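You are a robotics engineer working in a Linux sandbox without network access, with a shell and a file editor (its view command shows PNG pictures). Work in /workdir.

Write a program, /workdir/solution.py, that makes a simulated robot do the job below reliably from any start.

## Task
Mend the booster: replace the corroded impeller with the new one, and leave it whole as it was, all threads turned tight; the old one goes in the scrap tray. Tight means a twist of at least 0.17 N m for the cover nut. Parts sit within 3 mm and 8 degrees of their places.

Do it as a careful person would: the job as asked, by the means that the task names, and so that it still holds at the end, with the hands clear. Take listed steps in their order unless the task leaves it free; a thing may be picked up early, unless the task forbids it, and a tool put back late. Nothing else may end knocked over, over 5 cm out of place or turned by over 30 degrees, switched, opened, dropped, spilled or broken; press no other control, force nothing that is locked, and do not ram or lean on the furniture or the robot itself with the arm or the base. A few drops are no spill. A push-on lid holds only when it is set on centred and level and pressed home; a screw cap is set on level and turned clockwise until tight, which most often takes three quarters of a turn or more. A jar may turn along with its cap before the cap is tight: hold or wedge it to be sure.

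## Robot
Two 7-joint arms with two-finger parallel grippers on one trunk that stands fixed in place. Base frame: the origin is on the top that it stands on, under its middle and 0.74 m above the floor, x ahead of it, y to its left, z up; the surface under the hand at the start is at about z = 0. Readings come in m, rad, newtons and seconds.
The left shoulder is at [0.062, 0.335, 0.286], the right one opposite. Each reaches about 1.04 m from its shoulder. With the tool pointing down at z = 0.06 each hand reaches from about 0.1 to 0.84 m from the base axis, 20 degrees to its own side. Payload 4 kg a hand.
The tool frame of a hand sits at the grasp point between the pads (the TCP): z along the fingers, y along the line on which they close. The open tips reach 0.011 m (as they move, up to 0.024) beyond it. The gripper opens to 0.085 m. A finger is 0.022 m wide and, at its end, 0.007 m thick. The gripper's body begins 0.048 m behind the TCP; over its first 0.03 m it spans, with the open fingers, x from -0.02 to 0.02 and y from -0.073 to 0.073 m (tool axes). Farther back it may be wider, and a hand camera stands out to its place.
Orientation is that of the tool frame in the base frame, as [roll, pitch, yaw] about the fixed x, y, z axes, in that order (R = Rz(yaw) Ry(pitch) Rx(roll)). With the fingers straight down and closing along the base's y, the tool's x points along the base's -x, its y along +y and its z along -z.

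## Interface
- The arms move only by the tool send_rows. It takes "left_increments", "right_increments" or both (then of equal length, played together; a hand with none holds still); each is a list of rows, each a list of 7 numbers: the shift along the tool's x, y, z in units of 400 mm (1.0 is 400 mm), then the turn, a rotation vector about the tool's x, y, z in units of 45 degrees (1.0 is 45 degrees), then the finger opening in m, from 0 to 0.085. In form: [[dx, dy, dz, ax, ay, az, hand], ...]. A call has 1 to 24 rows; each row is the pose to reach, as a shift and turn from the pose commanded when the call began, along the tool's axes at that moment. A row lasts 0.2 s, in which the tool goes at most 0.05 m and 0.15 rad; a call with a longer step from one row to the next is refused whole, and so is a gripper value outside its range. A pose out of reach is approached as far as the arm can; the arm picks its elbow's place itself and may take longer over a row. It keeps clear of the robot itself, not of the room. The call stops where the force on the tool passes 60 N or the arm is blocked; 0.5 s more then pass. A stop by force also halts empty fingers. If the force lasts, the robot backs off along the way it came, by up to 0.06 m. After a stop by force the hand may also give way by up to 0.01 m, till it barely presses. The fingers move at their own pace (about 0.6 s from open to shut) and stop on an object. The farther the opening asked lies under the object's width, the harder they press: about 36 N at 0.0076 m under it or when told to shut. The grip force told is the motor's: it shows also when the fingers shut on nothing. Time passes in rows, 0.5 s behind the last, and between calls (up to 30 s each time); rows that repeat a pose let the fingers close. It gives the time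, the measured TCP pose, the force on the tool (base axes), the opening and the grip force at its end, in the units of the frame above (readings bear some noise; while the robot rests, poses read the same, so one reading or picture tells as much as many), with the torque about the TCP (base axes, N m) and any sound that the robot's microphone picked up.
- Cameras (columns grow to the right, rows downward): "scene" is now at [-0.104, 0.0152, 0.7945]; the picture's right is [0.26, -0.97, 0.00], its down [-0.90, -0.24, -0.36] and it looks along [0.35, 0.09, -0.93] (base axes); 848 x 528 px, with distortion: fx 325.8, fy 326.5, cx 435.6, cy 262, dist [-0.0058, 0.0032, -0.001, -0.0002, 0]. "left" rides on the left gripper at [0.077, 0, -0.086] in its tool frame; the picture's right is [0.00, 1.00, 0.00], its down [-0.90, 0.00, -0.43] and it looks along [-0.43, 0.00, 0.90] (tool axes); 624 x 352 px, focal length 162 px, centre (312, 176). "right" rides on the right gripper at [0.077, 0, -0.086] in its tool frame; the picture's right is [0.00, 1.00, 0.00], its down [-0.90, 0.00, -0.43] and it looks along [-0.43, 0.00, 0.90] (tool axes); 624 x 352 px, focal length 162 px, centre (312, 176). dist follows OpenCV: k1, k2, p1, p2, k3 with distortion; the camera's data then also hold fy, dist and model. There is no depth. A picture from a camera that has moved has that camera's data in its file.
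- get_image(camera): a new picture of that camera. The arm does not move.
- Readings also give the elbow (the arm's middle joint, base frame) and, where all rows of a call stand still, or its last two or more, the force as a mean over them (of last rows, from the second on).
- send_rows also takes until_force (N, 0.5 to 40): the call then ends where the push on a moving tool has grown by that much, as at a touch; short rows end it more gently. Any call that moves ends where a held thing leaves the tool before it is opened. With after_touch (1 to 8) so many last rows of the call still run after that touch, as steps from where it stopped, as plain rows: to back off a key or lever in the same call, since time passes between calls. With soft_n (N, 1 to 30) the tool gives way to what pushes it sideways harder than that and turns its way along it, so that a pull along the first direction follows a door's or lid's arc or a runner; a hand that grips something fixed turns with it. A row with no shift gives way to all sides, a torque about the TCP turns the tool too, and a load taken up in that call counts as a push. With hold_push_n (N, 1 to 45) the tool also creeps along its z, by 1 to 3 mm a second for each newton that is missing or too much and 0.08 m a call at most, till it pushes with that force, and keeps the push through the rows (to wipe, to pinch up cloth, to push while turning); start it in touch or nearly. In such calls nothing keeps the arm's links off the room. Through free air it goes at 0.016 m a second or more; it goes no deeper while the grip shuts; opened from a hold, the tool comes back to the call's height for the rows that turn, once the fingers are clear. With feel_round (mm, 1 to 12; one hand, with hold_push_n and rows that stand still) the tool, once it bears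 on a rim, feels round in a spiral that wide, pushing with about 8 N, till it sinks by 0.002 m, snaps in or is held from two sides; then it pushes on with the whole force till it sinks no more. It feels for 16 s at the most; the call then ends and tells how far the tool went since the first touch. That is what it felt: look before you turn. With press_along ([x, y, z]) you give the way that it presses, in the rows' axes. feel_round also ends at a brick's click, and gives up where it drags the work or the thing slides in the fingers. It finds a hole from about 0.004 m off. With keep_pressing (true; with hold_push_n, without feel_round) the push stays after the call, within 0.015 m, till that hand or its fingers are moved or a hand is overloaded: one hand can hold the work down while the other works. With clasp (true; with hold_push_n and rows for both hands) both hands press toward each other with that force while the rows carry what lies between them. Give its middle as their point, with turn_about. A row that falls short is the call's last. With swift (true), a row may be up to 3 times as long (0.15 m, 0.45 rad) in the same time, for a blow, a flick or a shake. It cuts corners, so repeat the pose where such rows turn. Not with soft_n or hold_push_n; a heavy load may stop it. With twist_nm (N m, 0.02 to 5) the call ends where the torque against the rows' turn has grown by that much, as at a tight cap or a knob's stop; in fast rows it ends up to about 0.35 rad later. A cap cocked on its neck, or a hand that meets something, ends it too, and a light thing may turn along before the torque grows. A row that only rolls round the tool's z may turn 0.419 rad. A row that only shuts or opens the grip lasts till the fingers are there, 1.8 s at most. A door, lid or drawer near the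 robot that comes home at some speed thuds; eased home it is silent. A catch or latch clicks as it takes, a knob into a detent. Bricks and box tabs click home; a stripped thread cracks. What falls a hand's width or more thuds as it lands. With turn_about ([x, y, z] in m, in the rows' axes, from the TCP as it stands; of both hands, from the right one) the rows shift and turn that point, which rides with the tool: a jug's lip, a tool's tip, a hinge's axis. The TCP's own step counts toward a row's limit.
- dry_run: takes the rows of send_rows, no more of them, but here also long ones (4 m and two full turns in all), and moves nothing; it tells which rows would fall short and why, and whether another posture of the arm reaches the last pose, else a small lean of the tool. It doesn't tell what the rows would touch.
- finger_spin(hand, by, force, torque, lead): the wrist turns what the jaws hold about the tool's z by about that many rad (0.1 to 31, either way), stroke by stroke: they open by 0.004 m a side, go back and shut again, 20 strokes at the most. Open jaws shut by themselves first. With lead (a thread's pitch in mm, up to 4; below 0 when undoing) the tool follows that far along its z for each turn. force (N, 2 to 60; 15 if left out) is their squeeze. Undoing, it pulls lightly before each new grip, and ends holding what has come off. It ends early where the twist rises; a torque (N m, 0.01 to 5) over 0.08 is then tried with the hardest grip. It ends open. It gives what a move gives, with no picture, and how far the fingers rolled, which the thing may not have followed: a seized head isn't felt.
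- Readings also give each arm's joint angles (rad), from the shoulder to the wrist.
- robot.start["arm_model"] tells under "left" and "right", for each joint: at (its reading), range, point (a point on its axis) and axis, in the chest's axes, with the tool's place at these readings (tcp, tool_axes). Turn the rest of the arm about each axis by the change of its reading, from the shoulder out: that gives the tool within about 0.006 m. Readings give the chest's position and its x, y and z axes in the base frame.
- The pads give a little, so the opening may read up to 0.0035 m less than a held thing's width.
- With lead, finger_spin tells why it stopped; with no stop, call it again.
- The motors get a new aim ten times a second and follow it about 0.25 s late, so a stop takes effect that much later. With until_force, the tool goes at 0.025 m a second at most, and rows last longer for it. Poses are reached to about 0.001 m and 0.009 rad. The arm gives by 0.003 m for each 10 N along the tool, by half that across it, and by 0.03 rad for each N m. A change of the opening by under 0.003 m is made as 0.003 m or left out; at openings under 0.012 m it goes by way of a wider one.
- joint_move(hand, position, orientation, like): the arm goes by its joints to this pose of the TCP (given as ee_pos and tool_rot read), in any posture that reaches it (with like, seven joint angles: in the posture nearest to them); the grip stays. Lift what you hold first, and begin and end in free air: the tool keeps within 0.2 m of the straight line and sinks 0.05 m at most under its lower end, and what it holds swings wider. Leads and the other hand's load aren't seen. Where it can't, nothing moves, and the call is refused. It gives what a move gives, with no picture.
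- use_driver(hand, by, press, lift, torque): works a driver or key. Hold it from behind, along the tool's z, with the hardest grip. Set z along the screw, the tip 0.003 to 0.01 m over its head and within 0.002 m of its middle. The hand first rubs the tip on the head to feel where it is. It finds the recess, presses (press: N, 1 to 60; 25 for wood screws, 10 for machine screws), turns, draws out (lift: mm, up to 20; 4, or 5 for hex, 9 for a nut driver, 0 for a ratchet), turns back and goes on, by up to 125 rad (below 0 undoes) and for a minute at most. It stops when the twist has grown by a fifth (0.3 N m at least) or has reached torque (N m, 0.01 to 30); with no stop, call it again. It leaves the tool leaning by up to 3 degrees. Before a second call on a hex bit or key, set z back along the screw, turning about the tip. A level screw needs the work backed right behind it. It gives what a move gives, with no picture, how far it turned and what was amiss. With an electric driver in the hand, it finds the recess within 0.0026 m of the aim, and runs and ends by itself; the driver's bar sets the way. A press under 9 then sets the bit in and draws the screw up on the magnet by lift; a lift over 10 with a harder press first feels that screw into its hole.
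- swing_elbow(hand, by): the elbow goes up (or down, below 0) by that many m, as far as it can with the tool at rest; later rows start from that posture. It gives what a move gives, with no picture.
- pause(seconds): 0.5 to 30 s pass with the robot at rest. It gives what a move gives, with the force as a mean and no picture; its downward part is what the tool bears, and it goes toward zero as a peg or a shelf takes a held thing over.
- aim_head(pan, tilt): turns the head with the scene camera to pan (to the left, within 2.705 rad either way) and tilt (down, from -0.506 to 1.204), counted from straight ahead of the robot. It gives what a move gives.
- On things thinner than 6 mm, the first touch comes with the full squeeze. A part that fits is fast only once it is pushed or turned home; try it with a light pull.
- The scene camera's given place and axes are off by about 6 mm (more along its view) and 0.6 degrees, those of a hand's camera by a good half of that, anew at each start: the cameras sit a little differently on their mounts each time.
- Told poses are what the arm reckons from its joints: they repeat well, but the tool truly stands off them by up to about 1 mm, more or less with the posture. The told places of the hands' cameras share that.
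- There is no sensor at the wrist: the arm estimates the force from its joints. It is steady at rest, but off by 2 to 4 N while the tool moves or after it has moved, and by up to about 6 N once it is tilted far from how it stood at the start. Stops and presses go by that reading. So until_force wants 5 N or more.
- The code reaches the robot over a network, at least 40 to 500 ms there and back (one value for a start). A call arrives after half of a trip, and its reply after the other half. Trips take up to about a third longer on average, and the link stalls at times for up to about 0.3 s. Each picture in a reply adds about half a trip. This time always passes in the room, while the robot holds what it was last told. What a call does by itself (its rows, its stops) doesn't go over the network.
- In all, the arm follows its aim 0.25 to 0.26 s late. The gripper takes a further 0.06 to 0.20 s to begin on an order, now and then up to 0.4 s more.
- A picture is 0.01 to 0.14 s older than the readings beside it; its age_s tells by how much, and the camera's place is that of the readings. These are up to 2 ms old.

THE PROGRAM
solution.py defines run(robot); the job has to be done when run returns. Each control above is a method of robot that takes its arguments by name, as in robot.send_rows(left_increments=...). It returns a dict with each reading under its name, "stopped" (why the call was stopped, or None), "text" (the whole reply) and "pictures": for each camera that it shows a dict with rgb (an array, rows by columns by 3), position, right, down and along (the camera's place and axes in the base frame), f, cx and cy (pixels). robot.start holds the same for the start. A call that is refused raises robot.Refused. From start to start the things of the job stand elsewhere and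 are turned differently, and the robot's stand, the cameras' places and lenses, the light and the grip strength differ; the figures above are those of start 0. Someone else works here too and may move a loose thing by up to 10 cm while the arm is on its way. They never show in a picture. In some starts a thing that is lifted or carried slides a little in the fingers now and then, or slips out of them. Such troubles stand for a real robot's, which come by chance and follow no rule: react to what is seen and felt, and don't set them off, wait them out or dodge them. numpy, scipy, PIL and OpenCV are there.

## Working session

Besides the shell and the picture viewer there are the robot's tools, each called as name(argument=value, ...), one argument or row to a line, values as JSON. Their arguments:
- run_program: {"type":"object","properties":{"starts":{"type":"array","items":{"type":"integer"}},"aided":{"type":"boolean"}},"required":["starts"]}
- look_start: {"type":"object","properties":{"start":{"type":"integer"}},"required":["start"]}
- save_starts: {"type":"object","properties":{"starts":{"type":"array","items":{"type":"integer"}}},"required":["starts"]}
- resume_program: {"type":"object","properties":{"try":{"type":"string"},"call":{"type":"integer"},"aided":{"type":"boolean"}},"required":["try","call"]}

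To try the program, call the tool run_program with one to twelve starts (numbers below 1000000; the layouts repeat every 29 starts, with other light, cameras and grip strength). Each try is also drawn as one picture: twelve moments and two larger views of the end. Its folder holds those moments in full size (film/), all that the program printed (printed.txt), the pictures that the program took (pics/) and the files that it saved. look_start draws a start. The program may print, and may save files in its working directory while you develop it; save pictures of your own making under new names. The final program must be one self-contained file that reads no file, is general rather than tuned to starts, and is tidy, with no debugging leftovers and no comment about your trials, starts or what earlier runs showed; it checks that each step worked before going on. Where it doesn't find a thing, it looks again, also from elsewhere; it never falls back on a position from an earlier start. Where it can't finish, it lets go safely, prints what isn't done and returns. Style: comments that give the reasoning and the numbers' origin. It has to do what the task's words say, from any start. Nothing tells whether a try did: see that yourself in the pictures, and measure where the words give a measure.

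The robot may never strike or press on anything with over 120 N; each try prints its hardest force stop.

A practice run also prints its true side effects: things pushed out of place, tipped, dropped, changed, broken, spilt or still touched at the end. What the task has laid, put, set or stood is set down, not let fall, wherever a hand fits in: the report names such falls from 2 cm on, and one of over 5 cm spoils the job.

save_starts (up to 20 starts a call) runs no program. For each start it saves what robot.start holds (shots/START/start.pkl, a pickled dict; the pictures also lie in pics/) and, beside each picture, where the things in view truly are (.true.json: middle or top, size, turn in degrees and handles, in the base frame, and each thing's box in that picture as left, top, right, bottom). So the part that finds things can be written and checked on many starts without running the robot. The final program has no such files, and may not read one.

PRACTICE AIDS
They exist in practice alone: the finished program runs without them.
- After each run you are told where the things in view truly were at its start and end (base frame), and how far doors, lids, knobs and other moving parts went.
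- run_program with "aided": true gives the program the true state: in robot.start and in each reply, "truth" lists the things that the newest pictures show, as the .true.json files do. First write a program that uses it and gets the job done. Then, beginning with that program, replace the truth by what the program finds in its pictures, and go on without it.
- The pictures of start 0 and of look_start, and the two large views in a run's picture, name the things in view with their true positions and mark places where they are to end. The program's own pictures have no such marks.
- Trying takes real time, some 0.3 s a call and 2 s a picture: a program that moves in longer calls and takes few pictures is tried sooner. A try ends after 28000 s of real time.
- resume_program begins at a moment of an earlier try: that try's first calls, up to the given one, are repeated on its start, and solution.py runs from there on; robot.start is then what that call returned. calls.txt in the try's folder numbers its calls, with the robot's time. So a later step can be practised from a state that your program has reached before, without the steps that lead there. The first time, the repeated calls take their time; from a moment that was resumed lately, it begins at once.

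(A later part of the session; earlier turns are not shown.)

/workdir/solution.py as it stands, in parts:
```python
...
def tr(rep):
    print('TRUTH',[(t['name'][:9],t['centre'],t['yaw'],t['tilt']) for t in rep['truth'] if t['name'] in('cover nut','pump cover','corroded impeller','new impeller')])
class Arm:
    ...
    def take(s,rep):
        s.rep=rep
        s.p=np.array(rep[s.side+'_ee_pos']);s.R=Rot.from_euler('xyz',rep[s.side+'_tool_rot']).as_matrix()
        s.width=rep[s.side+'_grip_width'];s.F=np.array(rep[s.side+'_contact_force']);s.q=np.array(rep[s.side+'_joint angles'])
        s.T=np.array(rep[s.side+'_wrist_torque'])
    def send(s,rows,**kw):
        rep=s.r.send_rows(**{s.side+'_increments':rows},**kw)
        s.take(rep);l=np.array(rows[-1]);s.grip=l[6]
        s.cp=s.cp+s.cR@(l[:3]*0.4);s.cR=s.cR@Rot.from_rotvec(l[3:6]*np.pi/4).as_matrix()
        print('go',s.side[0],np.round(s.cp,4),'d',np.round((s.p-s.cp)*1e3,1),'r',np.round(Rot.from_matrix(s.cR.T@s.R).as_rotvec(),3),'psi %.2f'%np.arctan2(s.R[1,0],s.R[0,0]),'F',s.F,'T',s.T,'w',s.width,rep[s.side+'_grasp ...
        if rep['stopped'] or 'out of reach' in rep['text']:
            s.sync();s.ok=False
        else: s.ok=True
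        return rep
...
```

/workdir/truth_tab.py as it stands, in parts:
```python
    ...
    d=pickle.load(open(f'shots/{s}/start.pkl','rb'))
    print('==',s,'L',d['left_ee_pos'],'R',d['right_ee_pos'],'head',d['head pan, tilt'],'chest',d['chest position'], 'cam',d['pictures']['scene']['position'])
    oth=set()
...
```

```bash
cd /workdir; d=$(ls -d runs/012*); grep -v "^go" $d/printed.txt | cut -c1-700; grep -n finger $d/calls.txt; tail -1 $d/calls.txt
```

```text
RES stroke 0 [ 0.14 -0.29 -0.13] [ 0.9  1.4 -3.5] None ([0.277, -0.077, 0.171], -121.0, 0)
right join
RES stroke 1 [-0.03 -0.4   0.09] [-2.3  3.  -0.9] None ([0.277, -0.077, 0.171], -152.0, 0)
right join
RES stroke 2 [ 0.06 -0.11  0.04] [ 1.1  5.5 -0.3] None ([0.277, -0.077, 0.17], 176.0, 0)
right join
RES stroke 3 [-0.07 -0.27  0.05] [ 2.8 12.2  0.9] None ([0.277, -0.077, 0.17], 145.0, 0)
RES clock: 832.2 | ee_pos: [0.2762, -0.0763, 0.1856] | tool_rot: [-3.141, -0.002, 2.969] | contact_force: [0.3, 0.2, 0.2] | mean force: [0.16, 0.21, 0.23] | wrist_torque: [0.03, -0.21, 0.04] | grip_width: 0.0372 | grasp_force: 0.2 | joint angles: [1.866, 0.93, 1.838, 2.075, -0.89, 1.468, -3.053] | elbow: [-0.026, 0.0001, 0.532] | fingers rolled: 9.617 | strokes: 4 ([0.277, -0.077, 0.169], -49.0, 0)
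RES clock: 906.5 | ee_pos: [0.277, -0.0762, 0.1823] | tool_rot: [3.124, -0.002, 0.283] | contact_force: [-0.3, 0.5, -0.5] | mean force: [-0.29, 0.48, -0.41] | wrist_torque: [-0.18, -0.27, -0.04] | grip_width: 0.0372 | grasp_force: 0.0 | joint angles: [1.333, 0.248, 0.56, 2.058, -0.148, 0.885, -0.41] | elbow: [0.0911, -0.228, 0.6929] | fingers rolled: 8.988 | strokes: 4 ([0.277, -0.077, 0.167], 154.0, 0)
RES clock: 923.1 | ee_pos: [0.2765, -0.0765, 0.1823] | tool_rot: [3.138, -0.012, -1.035] | contact_force: [0.3, 0.8, 0.9] | mean force: [0.32, 0.7, 0.79] | wrist_torque: [-0.19, -0.21, 0.03] | grip_width: 0.036 | grasp_force: 0.0 | joint angles: [1.475, 0.267, 0.744, 2.065, -0.215, 0.895, -1.648] | elbow: [0.0782, -0.216, 0.6909] | fingers rolled: 2.147 | strokes: 3 | stopped: the twist at the wrist rose to the torque asked for ([0.277, -0.077, 0.167], 19.0, 0)
RES grip [-0.22 -0.24  0.08] ([0.277, -0.077, 0.167], 19.0, 0)
RES tight 0 psi 1.475 1.487 [-0.24 -0.35  0.37] 0.0248 ([0.277, -0.077, 0.167], 19.0, 0) []
RES tight 1 psi 1.450 1.464 [-0.16 -0.35  0.33] 0.0248 ([0.277, -0.077, 0.167], 19.0, 0) []
RES tight 2 psi 1.425 1.437 [ 0.02 -0.01  0.17] 0.0248 ([0.277, -0.077, 0.167], 19.0, 0) []
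RES tight 3 psi 1.400 1.410 [ 0.03 -0.18  0.35] 0.0248 ([0.277, -0.077, 0.167], 18.0, 0) []
RES tight 4 psi 1.375 1.389 [-0.07 -0.14  0.23] 0.0248 ([0.277, -0.077, 0.167], 18.0, 0) []
RES tight 5 psi 1.350 1.361 [ 0.23 -0.46  0.28] 0.0248 ([0.277, -0.077, 0.167], 18.0, 0) []
RES tight 6 psi 1.325 1.337 [ 0.03 -0.36  0.26] 0.0248 ([0.277, -0.077, 0.167], 18.0, 0) []
RES tight 7 psi 1.300 1.307 [ 0.14 -0.41  0.16] 0.0248 ([0.277, -0.077, 0.167], 18.0, 0) []
RES tight 8 psi 1.275 1.284 [-0.01 -0.4   0.14] 0.0248 ([0.277, -0.077, 0.167], 18.0, 0) []
RES tight 9 psi 1.250 1.260 [-0.06 -0.32  0.09] 0.0248 ([0.277, -0.077, 0.167], 18.0, 0) []
RES tight 10 psi 1.225 1.236 [ 0.01 -0.38  0.11] 0.0248 ([0.277, -0.077, 0.167], 18.0, 0) []
RES tight 11 psi 1.200 1.210 [-0.21 -0.52  0.11] 0.0245 ([0.277, -0.077, 0.167], 18.0, 0) []
RES tight 12 psi 1.175 1.185 [-0.1  -0.44  0.13] 0.0245 ([0.277, -0.077, 0.167], 18.0, 0) []
RES tight 13 psi 1.150 1.159 [ 0.1  -0.44  0.18] 0.0245 ([0.277, -0.077, 0.167], 18.0, 0) []
RES tight 14 psi 1.070 1.085 [ 0.1  -0.37  0.27] 0.024 ([0.277, -0.077, 0.167], 18.0, 0) []
RES tight 15 psi 0.990 1.007 [-0.23 -0.32  0.57] 0.0245 ([0.277, -0.077, 0.167], 17.0, 0) []
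RES tight 16 psi 0.910 0.921 [-0.1  -0.06  0.4 ] 0.0248 ([0.277, -0.077, 0.167], 17.0, 0) []
RES tight 17 psi 0.830 0.838 [ 0.18 -0.36  0.03] 0.0248 ([0.277, -0.077, 0.167], 16.0, 0) []
RES tight 18 psi 0.750 0.757 [-0.24 -0.26  0.25] 0.0248 ([0.277, -0.077, 0.167], 16.0, 0) []
RES tight 19 psi 0.670 0.679 [ 0.05 -0.43  0.19] 0.0248 ([0.277, -0.077, 0.167], 16.0, 0) []
RES tight 20 psi 0.590 0.597 [-0.15 -0.09  0.06] 0.0245 ([0.277, -0.077, 0.167], 16.0, 0) []
RES tight 21 psi 0.510 0.525 [-0.13 -0.34  0.25] 0.024 ([0.277, -0.077, 0.167], 16.0, 0) []
RES tight 22 psi 0.430 0.447 [-0.15 -0.26  0.39] 0.0245 ([0.277, -0.077, 0.167], 15.0, 0) []
RES tight 23 psi 0.350 0.363 [ 0.01 -0.15  0.14] 0.0248 ([0.277, -0.077, 0.167], 13.0, 0) []
478:478 832.2 s finger_spin
480:480 906.5 s finger_spin
482:482 923.1 s finger_spin
536 955.6 s get_image
```

```bash
cd /workdir; cat > core1.py <<'E'
import numpy as np, cv2, pickle
from scipy.spatial.transform import Rotation as Rot
UP=np.array([0,0,1.])
def wrap(a): return (a+np.pi)%(2*np.pi)-np.pi
def axes(psi, lean=0.0):
    c,s=np.cos(psi),np.sin(psi)
    return np.array([[c,s,0],[s,-c,0],[0,0,-1.]])@Rot.from_rotvec([0,lean,0]).as_matrix()
class Arm:
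    def __init__(s,robot,side):
        s.r=robot;s.side=side;s.take(robot.start);s.grip=0.085
        s.sh=np.array(robot.start['arm_model'][side]['point'][1])+robot.start['chest position']
        s.sg=1 if side=='right' else -1
    def take(s,rep):
        s.rep=rep
        s.p=np.array(rep[s.side+'_ee_pos']);s.R=Rot.from_euler('xyz',rep[s.side+'_tool_rot']).as_matrix()
        s.q=np.array(rep[s.side+'_joint angles'])
    def bearing(s,p): return np.arctan2(p[1]-s.sh[1],p[0]-s.sh[0])
    def state(s):
        psi=np.arctan2(s.R[0,1],-s.R[1,1]); lean=np.arctan2(s.R[2,0],-s.R[2,2])
        g=s.bearing(s.p)+s.sg*s.q[6]
        return g+wrap(psi-g),lean
    def rows(s,way,n):
        out=[]
        for p,psi,lean in way:
            out.append(list(s.R.T@(p-s.p)/0.4)+list(Rot.from_matrix(s.R.T@axes(psi,lean)).as_rotvec()/(np.pi/4))+[s.grip])
        return out
    def go(s,p,h,lean=0.0):
        p=np.array(p,float);psi=s.bearing(p)+h
        for _ in range(4):
            psi0,l0=s.state();p0=s.p
            n=int(max(1,np.ceil(np.linalg.norm(p-p0)/0.045),np.ceil(np.hypot(psi-psi0,lean-l0)/0.14)))
            way=[(p0+(p-p0)*k/n,psi0+(psi-psi0)*k/n,l0+(lean-l0)*k/n) for k in range(1,min(n,21)+1)]
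            rep=s.r.send_rows(**{s.side+'_increments':s.rows(way,n)});s.take(rep)
            t=rep['text'];bad='out of reach' in t or rep['stopped']
            print('go',s.side[0],np.round(p,3),'h %.2f'%h,'d',np.round((s.p-p)*1e3,1),'q',np.round(s.q,2),'t',rep['clock'],rep['stopped'] or '', t[t.find('out of reach'):][:200].split('\n')[0] if 'out of reach' in t else '')
            if bad: return False
            if n<=21: return True
E
cat > main.py <<'E'
def run(robot):
    A={s:Arm(robot,s) for s in('left','right')}
    nuts=[np.array(t['centre']) for t in robot.start['truth'] if t['name']=='cover nut']
    c=np.mean(nuts,axis=0)
    imp=[np.array(t['centre']) for t in robot.start['truth'] if t['name']=='new impeller'][0]
    W=min(A.values(),key=lambda a:np.linalg.norm(a.sh[:2]-c[:2]));I=[a for a in A.values() if a is not W][0]
    log=[]
    def pic(a,tag):
        rep=robot.get_image(camera=a.side if a else 'scene')
        P=rep['pictures'][a.side if a else 'scene']
        log.append(dict(tag=tag,pic=P,truth=rep.get('truth'),p=a and a.p,R=a and a.R,q=a and a.q,side=a and a.side))
    I.go([I.p[0],I.p[1],0.42],I.state()[0]-I.bearing(I.p))
    I.go(I.sh+[0.33,-I.sg*0.1,0.14],0);pic(I,'idle')
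    W.go([c[0],c[1],0.34],np.clip(W.state()[0]-W.bearing(W.p),-2.3,2.3));pic(W,'high')
    sg=np.sign(W.state()[0]-W.bearing(W.p))
    for h in (2.3,0.77,-0.77,-2.3):
        W.go([c[0],c[1],0.22],sg*h);pic(W,'low')
    W.go([c[0],c[1],0.22],0);pic(W,'low')
    W.go([c[0],c[1],0.34],0);pic(W,'high')
    W.go([c[0]+0.05,c[1]-0.17,0.34],0);pic(W,'high')
    pic(None,'scene')
    W.go([imp[0],imp[1],0.34],0);pic(W,'imphigh')
    for lean in (0,0.25,0.45,0.65):
        out=[]
        for dh in (-1.6,-0.8,0,0.8,1.6):
            for flip in (0,1):
                u=W.bearing(imp)+dh;psi=u if not flip else u-np.pi*np.sign(dh+1e-3);l=-lean if not flip else lean
                Rg=axes(psi,l);g=imp+[0,0,0.002]-0.02*Rg[:,2];psi0,_=W.state()
                way=[(W.p,psi0+(psi-psi0)*k/3,0) for k in (1,2,3)]+[(g-0.25*Rg[:,2],psi,l),(g-0.1*Rg[:,2],psi,l),(g,psi,l)]
                rep=robot.dry_run(**{W.side+'_increments':W.rows(way,0)})
                print('DRY',lean,dh,flip,'%.3f'%np.linalg.norm(g-0.309*Rg[:,2]-W.sh),rep['text'][:300].replace('\n',' | '),[k for k in rep] if lean==0 and dh==0 else '')
    pickle.dump(dict(log=log,c=c,imp=imp,start=robot.start),open('survey.pkl','wb'))
E
cat core1.py main.py > solution.py
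```

```text
(no output)
```

run_program(
  starts=[0,5,21],
  aided=true,
)

```text
start 0: the program ran to its end; ended at 36 s after 63 calls; force stops 0; side effects: none; picture: runs/013_start0/film.png
truly, at the start (base frame, m): new impeller middle [0.057, -0.104, 0.012], turned 173.0 degrees; pump cover middle [0.189, -0.08, 0.166], turned -90.0 degrees; cover nut middle [0.227, -0.127, 0.167], turned -90.0 degrees; cover nut middle [0.227, -0.033, 0.167], turned -90.0 degrees; cover nut middle [0.146, -0.08, 0.167], turned -90.0 degrees; booster scrap top [0.21, 0.12, 0.004], turned -90.0 degrees; leaflet middle [0.511, 0.07, 0.133], turned -99.0 degrees; thumb nut middle [0.346, -0.392, 0.008], turned -90.0 degrees; thumb nut middle [0.289, -0.392, 0.008], turned -90.0 degrees; thumb nut middle [0.232, -0.392, 0.008], turned -90.0 degrees; scrap tray middle [0.21, 0.12, 0.014], turned -90.0 degrees; green slat middle [0.323, -0.535, 0.033], turned -90.0 degrees; thumb nut middle [0.175, -0.392, 0.008], turned -90.0 degrees; white slat middle [0.365, -0.535, 0.033], turned -90.0 degrees; white slat middle [0.281, -0.535, 0.033], turned -90.0 degrees; white slat middle [0.239, -0.535, 0.033], turned -90.0 degrees
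truly, at the end (base frame, m): new impeller middle [0.057, -0.104, 0.012], turned 173.0 degrees; pump cover middle [0.189, -0.08, 0.166], turned -90.0 degrees; cover nut middle [0.227, -0.127, 0.167], turned -90.0 degrees; cover nut middle [0.227, -0.033, 0.167], turned -90.0 degrees; cover nut middle [0.146, -0.08, 0.167], turned -90.0 degrees; booster scrap top [0.21, 0.12, 0.004], turned -90.0 degrees; scrap tray middle [0.21, 0.12, 0.014], turned -90.0 degrees
t the robot's body; short by 0.064 m and 2.81 rad; another posture of the arm reaches the last pose) 
DRY 0.45 0.8 0 0.341 right hand would fall short: row 4, 5, 6 (row 4: the arm would meet the robot's body; short by 0.096 m and 0.314 rad; no clear posture reaches the last pose from here; it does with the tool turned by [0.175, -0.157, 0.105] rad about the base axes) 
DRY 0.45 0.8 1 0.341 right hand would fall short: row 4, 5, 6 (row 4: the arm would meet the robot's body; short by 0.062 m and 0.227 rad; no clear posture reaches the last pose from here; it does with the tool turned by [0.175, -0.157, 0.105] rad about the base axes) 
DRY 0.45 1.6 0 0.264 every row is in reach 
DRY 0.45 1.6 1 0.264 every row is in reach 
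DRY 0.65 -1.6 0 0.296 every row is in reach 
DRY 0.65 -1.6 1 0.296 every row is in reach 
DRY 0.65 -0.8 0 0.391 every row is in reach 
DRY 0.65 -0.8 1 0.391 every row is in reach 
DRY 0.65 0 0 0.424 right hand would fall short: row 5, 6 (row 5: the arm would meet the robot's body; short by 0.084 m and 0.0 rad; no clear posture reaches the last pose from here; it does with the tool turned by [0.175, 0.157, -0.105] rad about the base axes) 
DRY 0.65 0 1 0.424 right hand would fall short: row 4, 5, 6 (row 4: the arm would meet the robot's body; short by 0.126 m and 3.997 rad; no clear posture reaches the last pose from here; it does with the tool turned by [0.175, 0.157, -0.105] rad about the base axes) 
DRY 0.65 0.8 0 0.391 right hand would fall short: row 4, 5, 6 (row 4: the arm would meet the robot's body; short by 0.151 m and 0.506 rad; no clear posture reaches the last pose from here; it does with the tool turned by [0.471, 0.07, 0.227] rad about the base axes) 
DRY 0.65 0.8 1 0.391 right hand would fall short: row 4, 5, 6 (row 4: the arm would meet the robot's body; short by 0.117 m and 0.489 rad; no clear posture reaches the last pose from here; it does with the tool turned by [0.314, -0.279, 0.314] rad about the base axes) 
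DRY 0.65 1.6 0 0.296 right hand would fall short: row 6 (row 6: the arm would meet the robot's body; short by 0.033 m and 0.0 rad; no clear posture reaches the last pose from here; it does with the tool turned by [-0.017, 0.262, 0.0] rad about the base axes) 
DRY 0.65 1.6 1 0.296 right hand would fall short: row 6 (row 6: the arm would meet the robot's body; short by 0.033 m and 0.0 rad; no clear posture reaches the last pose from here; it does with the tool turned by [0.209, 0.017, 0.157] rad about the base axes)

start 5: the program ran to its end; ended at 46 s after 63 calls; force stops 0; side effects: none; picture: runs/013_start5/film.png
truly, at the start (base frame, m): new impeller middle [0.11, -0.239, 0.012], turned 98.0 degrees; pump cover middle [0.139, -0.08, 0.166], turned -90.0 degrees; cover nut middle [0.177, -0.127, 0.167], turned -90.0 degrees; cover nut middle [0.177, -0.033, 0.167], turned -90.0 degrees; cover nut middle [0.096, -0.08, 0.167], turned -90.0 degrees; booster scrap top [0.16, 0.12, 0.004], turned -90.0 degrees; leaflet middle [0.434, 0.038, 0.133], turned -70.0 degrees; white slat middle [0.315, -0.535, 0.033], turned -90.0 degrees; green slat middle [0.273, -0.535, 0.033], turned -90.0 degrees; white slat middle [0.231, -0.535, 0.033], turned -90.0 degrees; white slat middle [0.189, -0.535, 0.033], turned -90.0 degrees; thumb nut middle [0.296, -0.392, 0.008], turned -90.0 degrees; slat board middle [0.21, -0.535, 0.009], turned -90.0 degrees; green slat middle [0.147, -0.535, 0.033], turned -90.0 degrees; thumb nut middle [0.239, -0.392, 0.008], turned -90.0 degrees; thumb nut middle [0.182, -0.392, 0.008], turned -90.0 degrees
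truly, at the end (base frame, m): new impeller middle [0.11, -0.239, 0.012], turned 98.0 degrees; pump cover middle [0.139, -0.08, 0.166], turned -90.0 degrees; cover nut middle [0.177, -0.127, 0.167], turned -90.0 degrees; cover nut middle [0.177, -0.033, 0.167], turned -90.0 degrees; cover nut middle [0.096, -0.08, 0.167], turned -90.0 degrees; booster scrap top [0.16, 0.12, 0.004], turned -90.0 degrees; thumb nut middle [0.125, -0.392, 0.008], turned -90.0 degrees; thumb nut middle [0.182, -0.392, 0.008], turned -90.0 degrees; thumb nut middle [0.239, -0.392, 0.008], turned -90.0 degrees; thumb nut middle [0.296, -0.392, 0.008], turned -90.0 degrees; white slat middle [0.105, -0.535, 0.033], turned -90.0 degrees; green slat middle [0.147, -0.535, 0.033], turned -90.0 degrees; white slat middle [0.189, -0.535, 0.033], turned -90.0 degrees; white slat middle [0.231, -0.535, 0.033], turned -90.0 degrees
se axes) 
DRY 0.45 0 0 0.253 every row is in reach 
DRY 0.45 0 1 0.253 every row is in reach 
DRY 0.45 0.8 0 0.234 right hand would fall short: row 6 (row 6: joint 4 at its end (1 is at the shoulder); short by 0.01 m and 0.0 rad; no clear posture reaches the last pose from here; it does with the tool turned by [-0.07, 0.227, -0.105] rad about the base axes) 
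DRY 0.45 0.8 1 0.234 right hand would fall short: row 6 (row 6: joint 4 at its end (1 is at the shoulder); short by 0.008 m and 0.0 rad; no clear posture reaches the last pose from here; it does with the tool turned by [-0.122, -0.209, 0.087] rad about the base axes) 
DRY 0.45 1.6 0 0.179 right hand would fall short: row 6 (row 6: joint 4 at its end (1 is at the shoulder); short by 0.091 m and 0.0 rad; no clear posture reaches the last pose from here; it does with the tool turned by [-0.419, 0.209, -0.227] rad about the base axes) 
DRY 0.45 1.6 1 0.179 right hand would fall short: row 6 (row 6: joint 4, 7 at its end (1 is at the shoulder); short by 0.098 m and 0.0 rad; no clear posture reaches the last pose from here; it does with the tool turned by [-0.419, 0.209, -0.227] rad about the base axes) 
DRY 0.65 -1.6 0 0.224 right hand would fall short: row 6 (row 6: joint 4 at its end (1 is at the shoulder); short by 0.045 m and 0.0 rad; no clear posture reaches the last pose from here; it does with the tool turned by [-0.367, 0.209, 0.314] rad about the base axes) 
DRY 0.65 -1.6 1 0.224 right hand would fall short: row 6 (row 6: the arm would meet the robot's body; short by 0.045 m and 0.0 rad; no clear posture reaches the last pose from here; it does with the tool turned by [-0.367, 0.209, 0.314] rad about the base axes) 
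DRY 0.65 -0.8 0 0.286 every row is in reach 
DRY 0.65 -0.8 1 0.286 every row is in reach 
DRY 0.65 0 0 0.308 every row is in reach 
DRY 0.65 0 1 0.308 every row is in reach 
DRY 0.65 0.8 0 0.286 every row is in reach 
DRY 0.65 0.8 1 0.286 every row is in reach 
DRY 0.65 1.6 0 0.224 right hand would fall short: row 6 (row 6: the arm would meet the robot's body; short by 0.027 m and 0.0 rad; no clear posture reaches the last pose from here; it does with the tool turned by [-0.384, 0.192, -0.314] rad about the base axes) 
DRY 0.65 1.6 1 0.224 right hand would fall short: row 6 (row 6: joint 4, 7 at its end (1 is at the shoulder); short by 0.038 m and 0.0 rad; no clear posture reaches the last pose from here; it does with the tool turned by [-0.384, 0.192, -0.314] rad about the base axes)

start 21: the program ran to its end; ended at 35 s after 63 calls; force stops 0; side effects: none; picture: runs/013_start21/film.png
truly, at the start (base frame, m): new impeller middle [0.214, 0.366, 0.012], turned 13.0 degrees; pump cover middle [0.239, 0.57, 0.166], turned -90.0 degrees; cover nut middle [0.277, 0.523, 0.167], turned -90.0 degrees; cover nut middle [0.277, 0.617, 0.167], turned -90.0 degrees; cover nut middle [0.196, 0.57, 0.167], turned -90.0 degrees; booster scrap top [0.26, 0.77, 0.004], turned -90.0 degrees; green slat middle [0.373, 0.115, 0.033], turned -90.0 degrees; white slat middle [0.331, 0.115, 0.033], turned -90.0 degrees; white slat middle [0.415, 0.115, 0.033], turned -90.0 degrees; white slat middle [0.289, 0.115, 0.033], turned -90.0 degrees; green slat middle [0.247, 0.115, 0.033], turned -90.0 degrees; slat board middle [0.31, 0.115, 0.009], turned -90.0 degrees; white slat middle [0.205, 0.115, 0.033], turned -90.0 degrees; scrap tray middle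 [0.26, 0.77, 0.014], turned -90.0 degrees; thumb nut middle [0.396, 0.258, 0.008], turned -90.0 degrees; thumb nut middle [0.339, 0.258, 0.008], turned -90.0 degrees
truly, at the end (base frame, m): new impeller middle [0.214, 0.366, 0.012], turned 13.0 degrees; pump cover middle [0.239, 0.57, 0.166], turned -90.0 degrees; cover nut middle [0.277, 0.523, 0.167], turned -90.0 degrees; cover nut middle [0.277, 0.617, 0.167], turned -90.0 degrees; cover nut middle [0.196, 0.57, 0.167], turned -90.0 degrees; thumb nut middle [0.225, 0.258, 0.008], turned -90.0 degrees; thumb nut middle [0.282, 0.258, 0.008], turned -90.0 degrees; thumb nut middle [0.339, 0.258, 0.008], turned -90.0 degrees; thumb nut middle [0.396, 0.258, 0.008], turned -90.0 degrees; white slat middle [0.205, 0.115, 0.033], turned -90.0 degrees; green slat middle [0.247, 0.115, 0.033], turned -90.0 degrees; white slat middle [0.289, 0.115, 0.033], turned -90.0 degrees; white slat middle [0.331, 0.115, 0.033], turned -90.0 degrees; slat board middle [0.31, 0.115, 0.009], turned -90.0 degrees; green slat middle [0.373, 0.115, 0.033], turned -90.0 degrees; white slat middle [0.415, 0.115, 0.033], turned -90.0 degrees
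end (1 is at the shoulder); short by 0.026 m and 0.0 rad; no clear posture reaches the last pose from here; it does with the tool turned by [-0.244, -0.052, 0.052] rad about the base axes) 
DRY 0.25 1.6 0 0.185 left hand would fall short: row 6 (row 6: joint 4 at its end (1 is at the shoulder); short by 0.097 m and 0.0 rad; no clear posture reaches the last pose from here; it does with the tool turned by [-0.052, 0.244, -0.07] rad about the base axes) 
DRY 0.25 1.6 1 0.185 left hand would fall short: row 5, 6 (row 5: joint 4 at its end (1 is at the shoulder); short by 0.006 m and 0.0 rad; no clear posture reaches the last pose from here; it does with the tool turned by [-0.227, 0.14, -0.052] rad about the base axes) 
DRY 0.45 -1.6 0 0.214 left hand would fall short: row 6 (row 6: joint 4 at its end (1 is at the shoulder); short by 0.054 m and 0.0 rad; no clear posture reaches the last pose from here; it does with the tool turned by [-0.209, 0.14, 0.087] rad about the base axes) 
DRY 0.45 -1.6 1 0.214 left hand would fall short: row 6 (row 6: joint 4 at its end (1 is at the shoulder); short by 0.051 m and 0.0 rad; no clear posture reaches the last pose from here; it does with the tool turned by [-0.035, 0.227, 0.122] rad about the base axes) 
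DRY 0.45 -0.8 0 0.282 every row is in reach 
DRY 0.45 -0.8 1 0.282 every row is in reach 
DRY 0.45 0 0 0.306 every row is in reach 
DRY 0.45 0 1 0.306 every row is in reach 
DRY 0.45 0.8 0 0.282 every row is in reach 
DRY 0.45 0.8 1 0.282 every row is in reach 
DRY 0.45 1.6 0 0.214 left hand would fall short: row 6 (row 6: joint 4 at its end (1 is at the shoulder); short by 0.049 m and 0.0 rad; no clear posture reaches the last pose from here; it does with the tool turned by [-0.052, 0.227, -0.122] rad about the base axes) 
DRY 0.45 1.6 1 0.214 left hand would fall short: row 6 (row 6: joint 4, 7 at its end (1 is at the shoulder); short by 0.06 m and 0.0 rad; no clear posture reaches the last pose from here; it does with the tool turned by [-0.262, -0.052, 0.0] rad about the base axes) 
DRY 0.65 -1.6 0 0.253 every row is in reach 
DRY 0.65 -1.6 1 0.253 every row is in reach 
DRY 0.65 -0.8 0 0.333 every row is in reach 
DRY 0.65 -0.8 1 0.333 every row is in reach 
DRY 0.65 0 0 0.361 every row is in reach 
DRY 0.65 0 1 0.361 every row is in reach 
DRY 0.65 0.8 0 0.333 every row is in reach 
DRY 0.65 0.8 1 0.333 every row is in reach 
DRY 0.65 1.6 0 0.253 every row is in reach 
DRY 0.65 1.6 1 0.253 every row is in reach
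```

```bash
cd /workdir; ls runs/013_start5; cut -c1-260 runs/013_start5/printed.txt | awk 'NR<=14 || NR%3==0'
```

```text
calls.txt
film
film.png
pics
printed.txt
solution.py
survey.pkl
go l [ 0.46  -0.016  0.42 ] h -2.42 d [-0.5  0.4 -0.1] q [ 0.68  0.57 -0.07  0.72  0.04  1.86  2.41] t 1.4  
go l [0.393 0.434 0.426] h 0.00 d [ 10.7 -72.1  -0.3] q [ 0.32  0.07  0.46  1.41 -0.03  1.66  0.39] t 6.3  
go l [0.393 0.434 0.426] h 0.00 d [ 0.2  0.6 -0.3] q [ 0.2   0.09  0.58  1.4  -0.04  1.67  0.07] t 7.8  
go r [ 0.15 -0.08  0.34] h -2.30 d [ 1.1 -0.4  0.3] q [ 0.73 -0.1  -0.43  1.84 -0.04  1.4  -2.22] t 12.6  
go r [ 0.15 -0.08  0.22] h -2.30 d [-0.4  0.6  0.4] q [ 0.75  0.03 -0.48  2.14  0.02  0.97 -2.31] t 14.5  
go r [ 0.15 -0.08  0.22] h -0.77 d [ 0.1 -0.1 -0.2] q [ 0.7   0.04 -0.53  2.14  0.02  0.97 -0.79] t 18.5  
go r [ 0.15 -0.08  0.22] h 0.77 d [-0.2  0.1 -0.6] q [ 0.64  0.03 -0.58  2.14  0.02  0.96  0.77] t 22.0  
go r [ 0.15 -0.08  0.22] h 2.30 d [0.  0.4 0.3] q [ 0.58  0.04 -0.65  2.13  0.03  0.98  2.28] t 25.3  
go r [ 0.15 -0.08  0.22] h 0.00 d [-0.3 -0.2 -0.2] q [ 0.66  0.03 -0.57  2.14  0.02  0.97 -0.01] t 29.8  
go r [ 0.15 -0.08  0.34] h 0.00 d [-0.6  0.8  0.3] q [ 0.71 -0.1  -0.46  1.84 -0.04  1.4   0.08] t 31.4  
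go r [ 0.2  -0.25  0.34] h 0.00 d [ 0.6 -0.1  0.1] q [ 0.42 -0.36 -0.05  2.03 -0.02  1.48  0.08] t 34.3  
go r [ 0.11  -0.239  0.34 ] h 0.00 d [-0.5 -0.3 -0.2] q [ 0.62 -0.55 -0.17  2.09 -0.08  1.58  0.32] t 36.5  
DRY 0 -1.6 0 0.123 right hand would fall short: row 4, 5, 6 (row 4: the arm would meet the robot's body; short by 0.019 m and 0.0 rad; no clear posture reaches the last pose from here; it does with the tool turned by [-0.454, 0.262, 0.0] rad about the base axe
DRY 0 -1.6 1 0.123 right hand would fall short: row 4, 5, 6 (row 4: the arm would meet the robot's body; short by 0.016 m and 0.0 rad; no clear posture reaches the last pose from here; it does with the tool turned by [-0.454, 0.262, 0.0] rad about the base axe
DRY 0 -0.8 0 0.123 right hand would fall short: row 5, 6 (row 5: joint 4 at its end (1 is at the shoulder); short by 0.061 m and 0.0 rad; no clear posture reaches the last pose from here; it does with the tool turned by [-0.506, -0.14, 0.0] rad about the base 
DRY 0 0 1 0.123 right hand would fall short: row 5, 6 (row 5: the arm would meet the robot's body; short by 0.145 m and 0.0 rad; no clear posture reaches the last pose from here; it does with the tool turned by [-0.506, -0.157, 0.0] rad about the base axes) ['
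DRY 0 1.6 0 0.123 right hand would fall short: row 4, 5, 6 (row 4: the arm would meet the robot's body; short by 0.017 m and 0.0 rad; no clear posture reaches the last pose from here; it does with the tool turned by [-0.471, 0.227, 0.0] rad about the base axes
DRY 0.25 -1.6 1 0.142 right hand would fall short: row 5, 6 (row 5: the arm would meet the robot's body; short by 0.125 m and 0.0 rad; no clear posture reaches the last pose from here; it does with the tool turned by [-0.436, 0.244, 0.14] rad about the base ax
DRY 0.25 0 0 0.196 right hand would fall short: row 6 (row 6: joint 4 at its end (1 is at the shoulder); short by 0.075 m and 0.0 rad; no clear posture reaches the last pose from here; it does with the tool turned by [-0.244, -0.07, 0.052] rad about the base a
DRY 0.25 0.8 1 0.182 right hand would fall short: row 6 (row 6: joint 4 at its end (1 is at the shoulder); short by 0.09 m and 0.0 rad; no clear posture reaches the last pose from here; it does with the tool turned by [-0.244, -0.087, 0.0] rad about the base a
DRY 0.45 -1.6 0 0.179 right hand would fall short: row 6 (row 6: joint 4 at its end (1 is at the shoulder); short by 0.097 m and 0.0 rad; no clear posture reaches the last pose from here; it does with the tool turned by [-0.401, 0.227, 0.227] rad about the bas
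DRY 0.45 -0.8 1 0.234 right hand would fall short: row 6 (row 6: joint 4 at its end (1 is at the shoulder); short by 0.017 m and 0.0 rad; no clear posture reaches the last pose from here; it does with the tool turned by [-0.227, -0.07, 0.122] rad about the bas
DRY 0.45 0.8 0 0.234 right hand would fall short: row 6 (row 6: joint 4 at its end (1 is at the shoulder); short by 0.01 m and 0.0 rad; no clear posture reaches the last pose from here; it does with the tool turned by [-0.07, 0.227, -0.105] rad about the base 
DRY 0.45 1.6 1 0.179 right hand would fall short: row 6 (row 6: joint 4, 7 at its end (1 is at the shoulder); short by 0.098 m and 0.0 rad; no clear posture reaches the last pose from here; it does with the tool turned by [-0.419, 0.209, -0.227] rad about the 
DRY 0.65 -0.8 0 0.286 every row is in reach 
DRY 0.65 0 1 0.308 every row is in reach 
DRY 0.65 1.6 0 0.224 right hand would fall short: row 6 (row 6: the arm would meet the robot's body; short by 0.027 m and 0.0 rad; no clear posture reaches the last pose from here; it does with the tool turned by [-0.384, 0.192, -0.314] rad about the base axes
```

```bash
cd /workdir && ls && cat core1.py && cat main.py && cat mont.py && ls runs
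```

```text
core1.py
lib0.py
main.py
mont.py
pics
runs
shots
solution.py
start0
truth_tab.py
v
import numpy as np, cv2, pickle
from scipy.spatial.transform import Rotation as Rot
UP=np.array([0,0,1.])
def wrap(a): return (a+np.pi)%(2*np.pi)-np.pi
def axes(psi, lean=0.0):
    c,s=np.cos(psi),np.sin(psi)
    return np.array([[c,s,0],[s,-c,0],[0,0,-1.]])@Rot.from_rotvec([0,lean,0]).as_matrix()
class Arm:
    def __init__(s,robot,side):
        s.r=robot;s.side=side;s.take(robot.start);s.grip=0.085
        s.sh=np.array(robot.start['arm_model'][side]['point'][1])+robot.start['chest position']
        s.sg=1 if side=='right' else -1
    def take(s,rep):
        s.rep=rep
        s.p=np.array(rep[s.side+'_ee_pos']);s.R=Rot.from_euler('xyz',rep[s.side+'_tool_rot']).as_matrix()
        s.q=np.array(rep[s.side+'_joint angles'])
    def bearing(s,p): return np.arctan2(p[1]-s.sh[1],p[0]-s.sh[0])
    def state(s):
        psi=np.arctan2(s.R[0,1],-s.R[1,1]); lean=np.arctan2(s.R[2,0],-s.R[2,2])
        g=s.bearing(s.p)+s.sg*s.q[6]
        return g+wrap(psi-g),lean
    def rows(s,way,n):
        out=[]
        for p,psi,lean in way:
            out.append(list(s.R.T@(p-s.p)/0.4)+list(Rot.from_matrix(s.R.T@axes(psi,lean)).as_rotvec()/(np.pi/4))+[s.grip])
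        return out
    def go(s,p,h,lean=0.0):
        p=np.array(p,float);psi=s.bearing(p)+h
        for _ in range(4):
            psi0,l0=s.state();p0=s.p
            n=int(max(1,np.ceil(np.linalg.norm(p-p0)/0.045),np.ceil(np.hypot(psi-psi0,lean-l0)/0.14)))
            way=[(p0+(p-p0)*k/n,psi0+(psi-psi0)*k/n,l0+(lean-l0)*k/n) for k in range(1,min(n,21)+1)]
            rep=s.r.send_rows(**{s.side+'_increments':s.rows(way,n)});s.take(rep)
            t=rep['text'];bad='out of reach' in t or rep['stopped']
            print('go',s.side[0],np.round(p,3),'h %.2f'%h,'d',np.round((s.p-p)*1e3,1),'q',np.round(s.q,2),'t',rep['clock'],rep['stopped'] or '', t[t.find('out of reach'):][:200].split('\n')[0] if 'out of reach' in t else '')
            if bad: return False
            if n<=21: return True
def run(robot):
    A={s:Arm(robot,s) for s in('left','right')}
    nuts=[np.array(t['centre']) for t in robot.start['truth'] if t['name']=='cover nut']
    c=np.mean(nuts,axis=0)
    imp=[np.array(t['centre']) for t in robot.start['truth'] if t['name']=='new impeller'][0]
    W=min(A.values(),key=lambda a:np.linalg.norm(a.sh[:2]-c[:2]));I=[a for a in A.values() if a is not W][0]
    log=[]
    def pic(a,tag):
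        rep=robot.get_image(camera=a.side if a else 'scene')
        P=rep['pictures'][a.side if a else 'scene']
        log.append(dict(tag=tag,pic=P,truth=rep.get('truth'),p=a and a.p,R=a and a.R,q=a and a.q,side=a and a.side))
    I.go([I.p[0],I.p[1],0.42],I.state()[0]-I.bearing(I.p))
    I.go(I.sh+[0.33,-I.sg*0.1,0.14],0);pic(I,'idle')
    W.go([c[0],c[1],0.34],np.clip(W.state()[0]-W.bearing(W.p),-2.3,2.3));pic(W,'high')
    sg=np.sign(W.state()[0]-W.bearing(W.p))
    for h in (2.3,0.77,-0.77,-2.3):
        W.go([c[0],c[1],0.22],sg*h);pic(W,'low')
    W.go([c[0],c[1],0.22],0);pic(W,'low')
    W.go([c[0],c[1],0.34],0);pic(W,'high')
    W.go([c[0]+0.05,c[1]-0.17,0.34],0);pic(W,'high')
    pic(None,'scene')
    W.go([imp[0],imp[1],0.34],0);pic(W,'imphigh')
    for lean in (0,0.25,0.45,0.65):
        out=[]
        for dh in (-1.6,-0.8,0,0.8,1.6):
            for flip in (0,1):
                u=W.bearing(imp)+dh;psi=u if not flip else u-np.pi*np.sign(dh+1e-3);l=-lean if not flip else lean
                Rg=axes(psi,l);g=imp+[0,0,0.002]-0.02*Rg[:,2];psi0,_=W.state()
                way=[(W.p,psi0+(psi-psi0)*k/3,0) for k in (1,2,3)]+[(g-0.25*Rg[:,2],psi,l),(g-0.1*Rg[:,2],psi,l),(g,psi,l)]
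                rep=robot.dry_run(**{W.side+'_increments':W.rows(way,0)})
                print('DRY',lean,dh,flip,'%.3f'%np.linalg.norm(g-0.309*Rg[:,2]-W.sh),rep['text'][:300].replace('\n',' | '),[k for k in rep] if lean==0 and dh==0 else '')
    pickle.dump(dict(log=log,c=c,imp=imp,start=robot.start),open('survey.pkl','wb'))
import cv2,numpy as np,sys
def mont(files,cols,out,scale=1.0,labels=None):
    ims=[cv2.imread(f) if isinstance(f,str) else f for f in files]
    ims=[cv2.resize(i,None,fx=scale,fy=scale,interpolation=cv2.INTER_CUBIC if scale>1 else cv2.INTER_AREA) for i in ims]
    h=max(i.shape[0] for i in ims);w=max(i.shape[1] for i in ims)
    rows=(len(ims)+cols-1)//cols
    M=np.zeros((rows*h,cols*w,3),np.uint8)
    for k,i in enumerate(ims):
        r,c=divmod(k,cols)
        i=i.copy()
        if labels: cv2.putText(i,str(labels[k]),(3,14),0,0.5,(0,255,255),1)
        M[r*h:r*h+i.shape[0],c*w:c*w+i.shape[1]]=i
    cv2.imwrite(out,M)
def crop(f,x0,y0,x1,y1): return cv2.imread(f)[y0:y1,x0:x1]
003_start3
004_start3
005_start3
006_start3
007_start3
008_start17
008_start20
008_start3
009_start3
010_start3
011_start3
012_start3
013_start0
013_start21
013_start5
```

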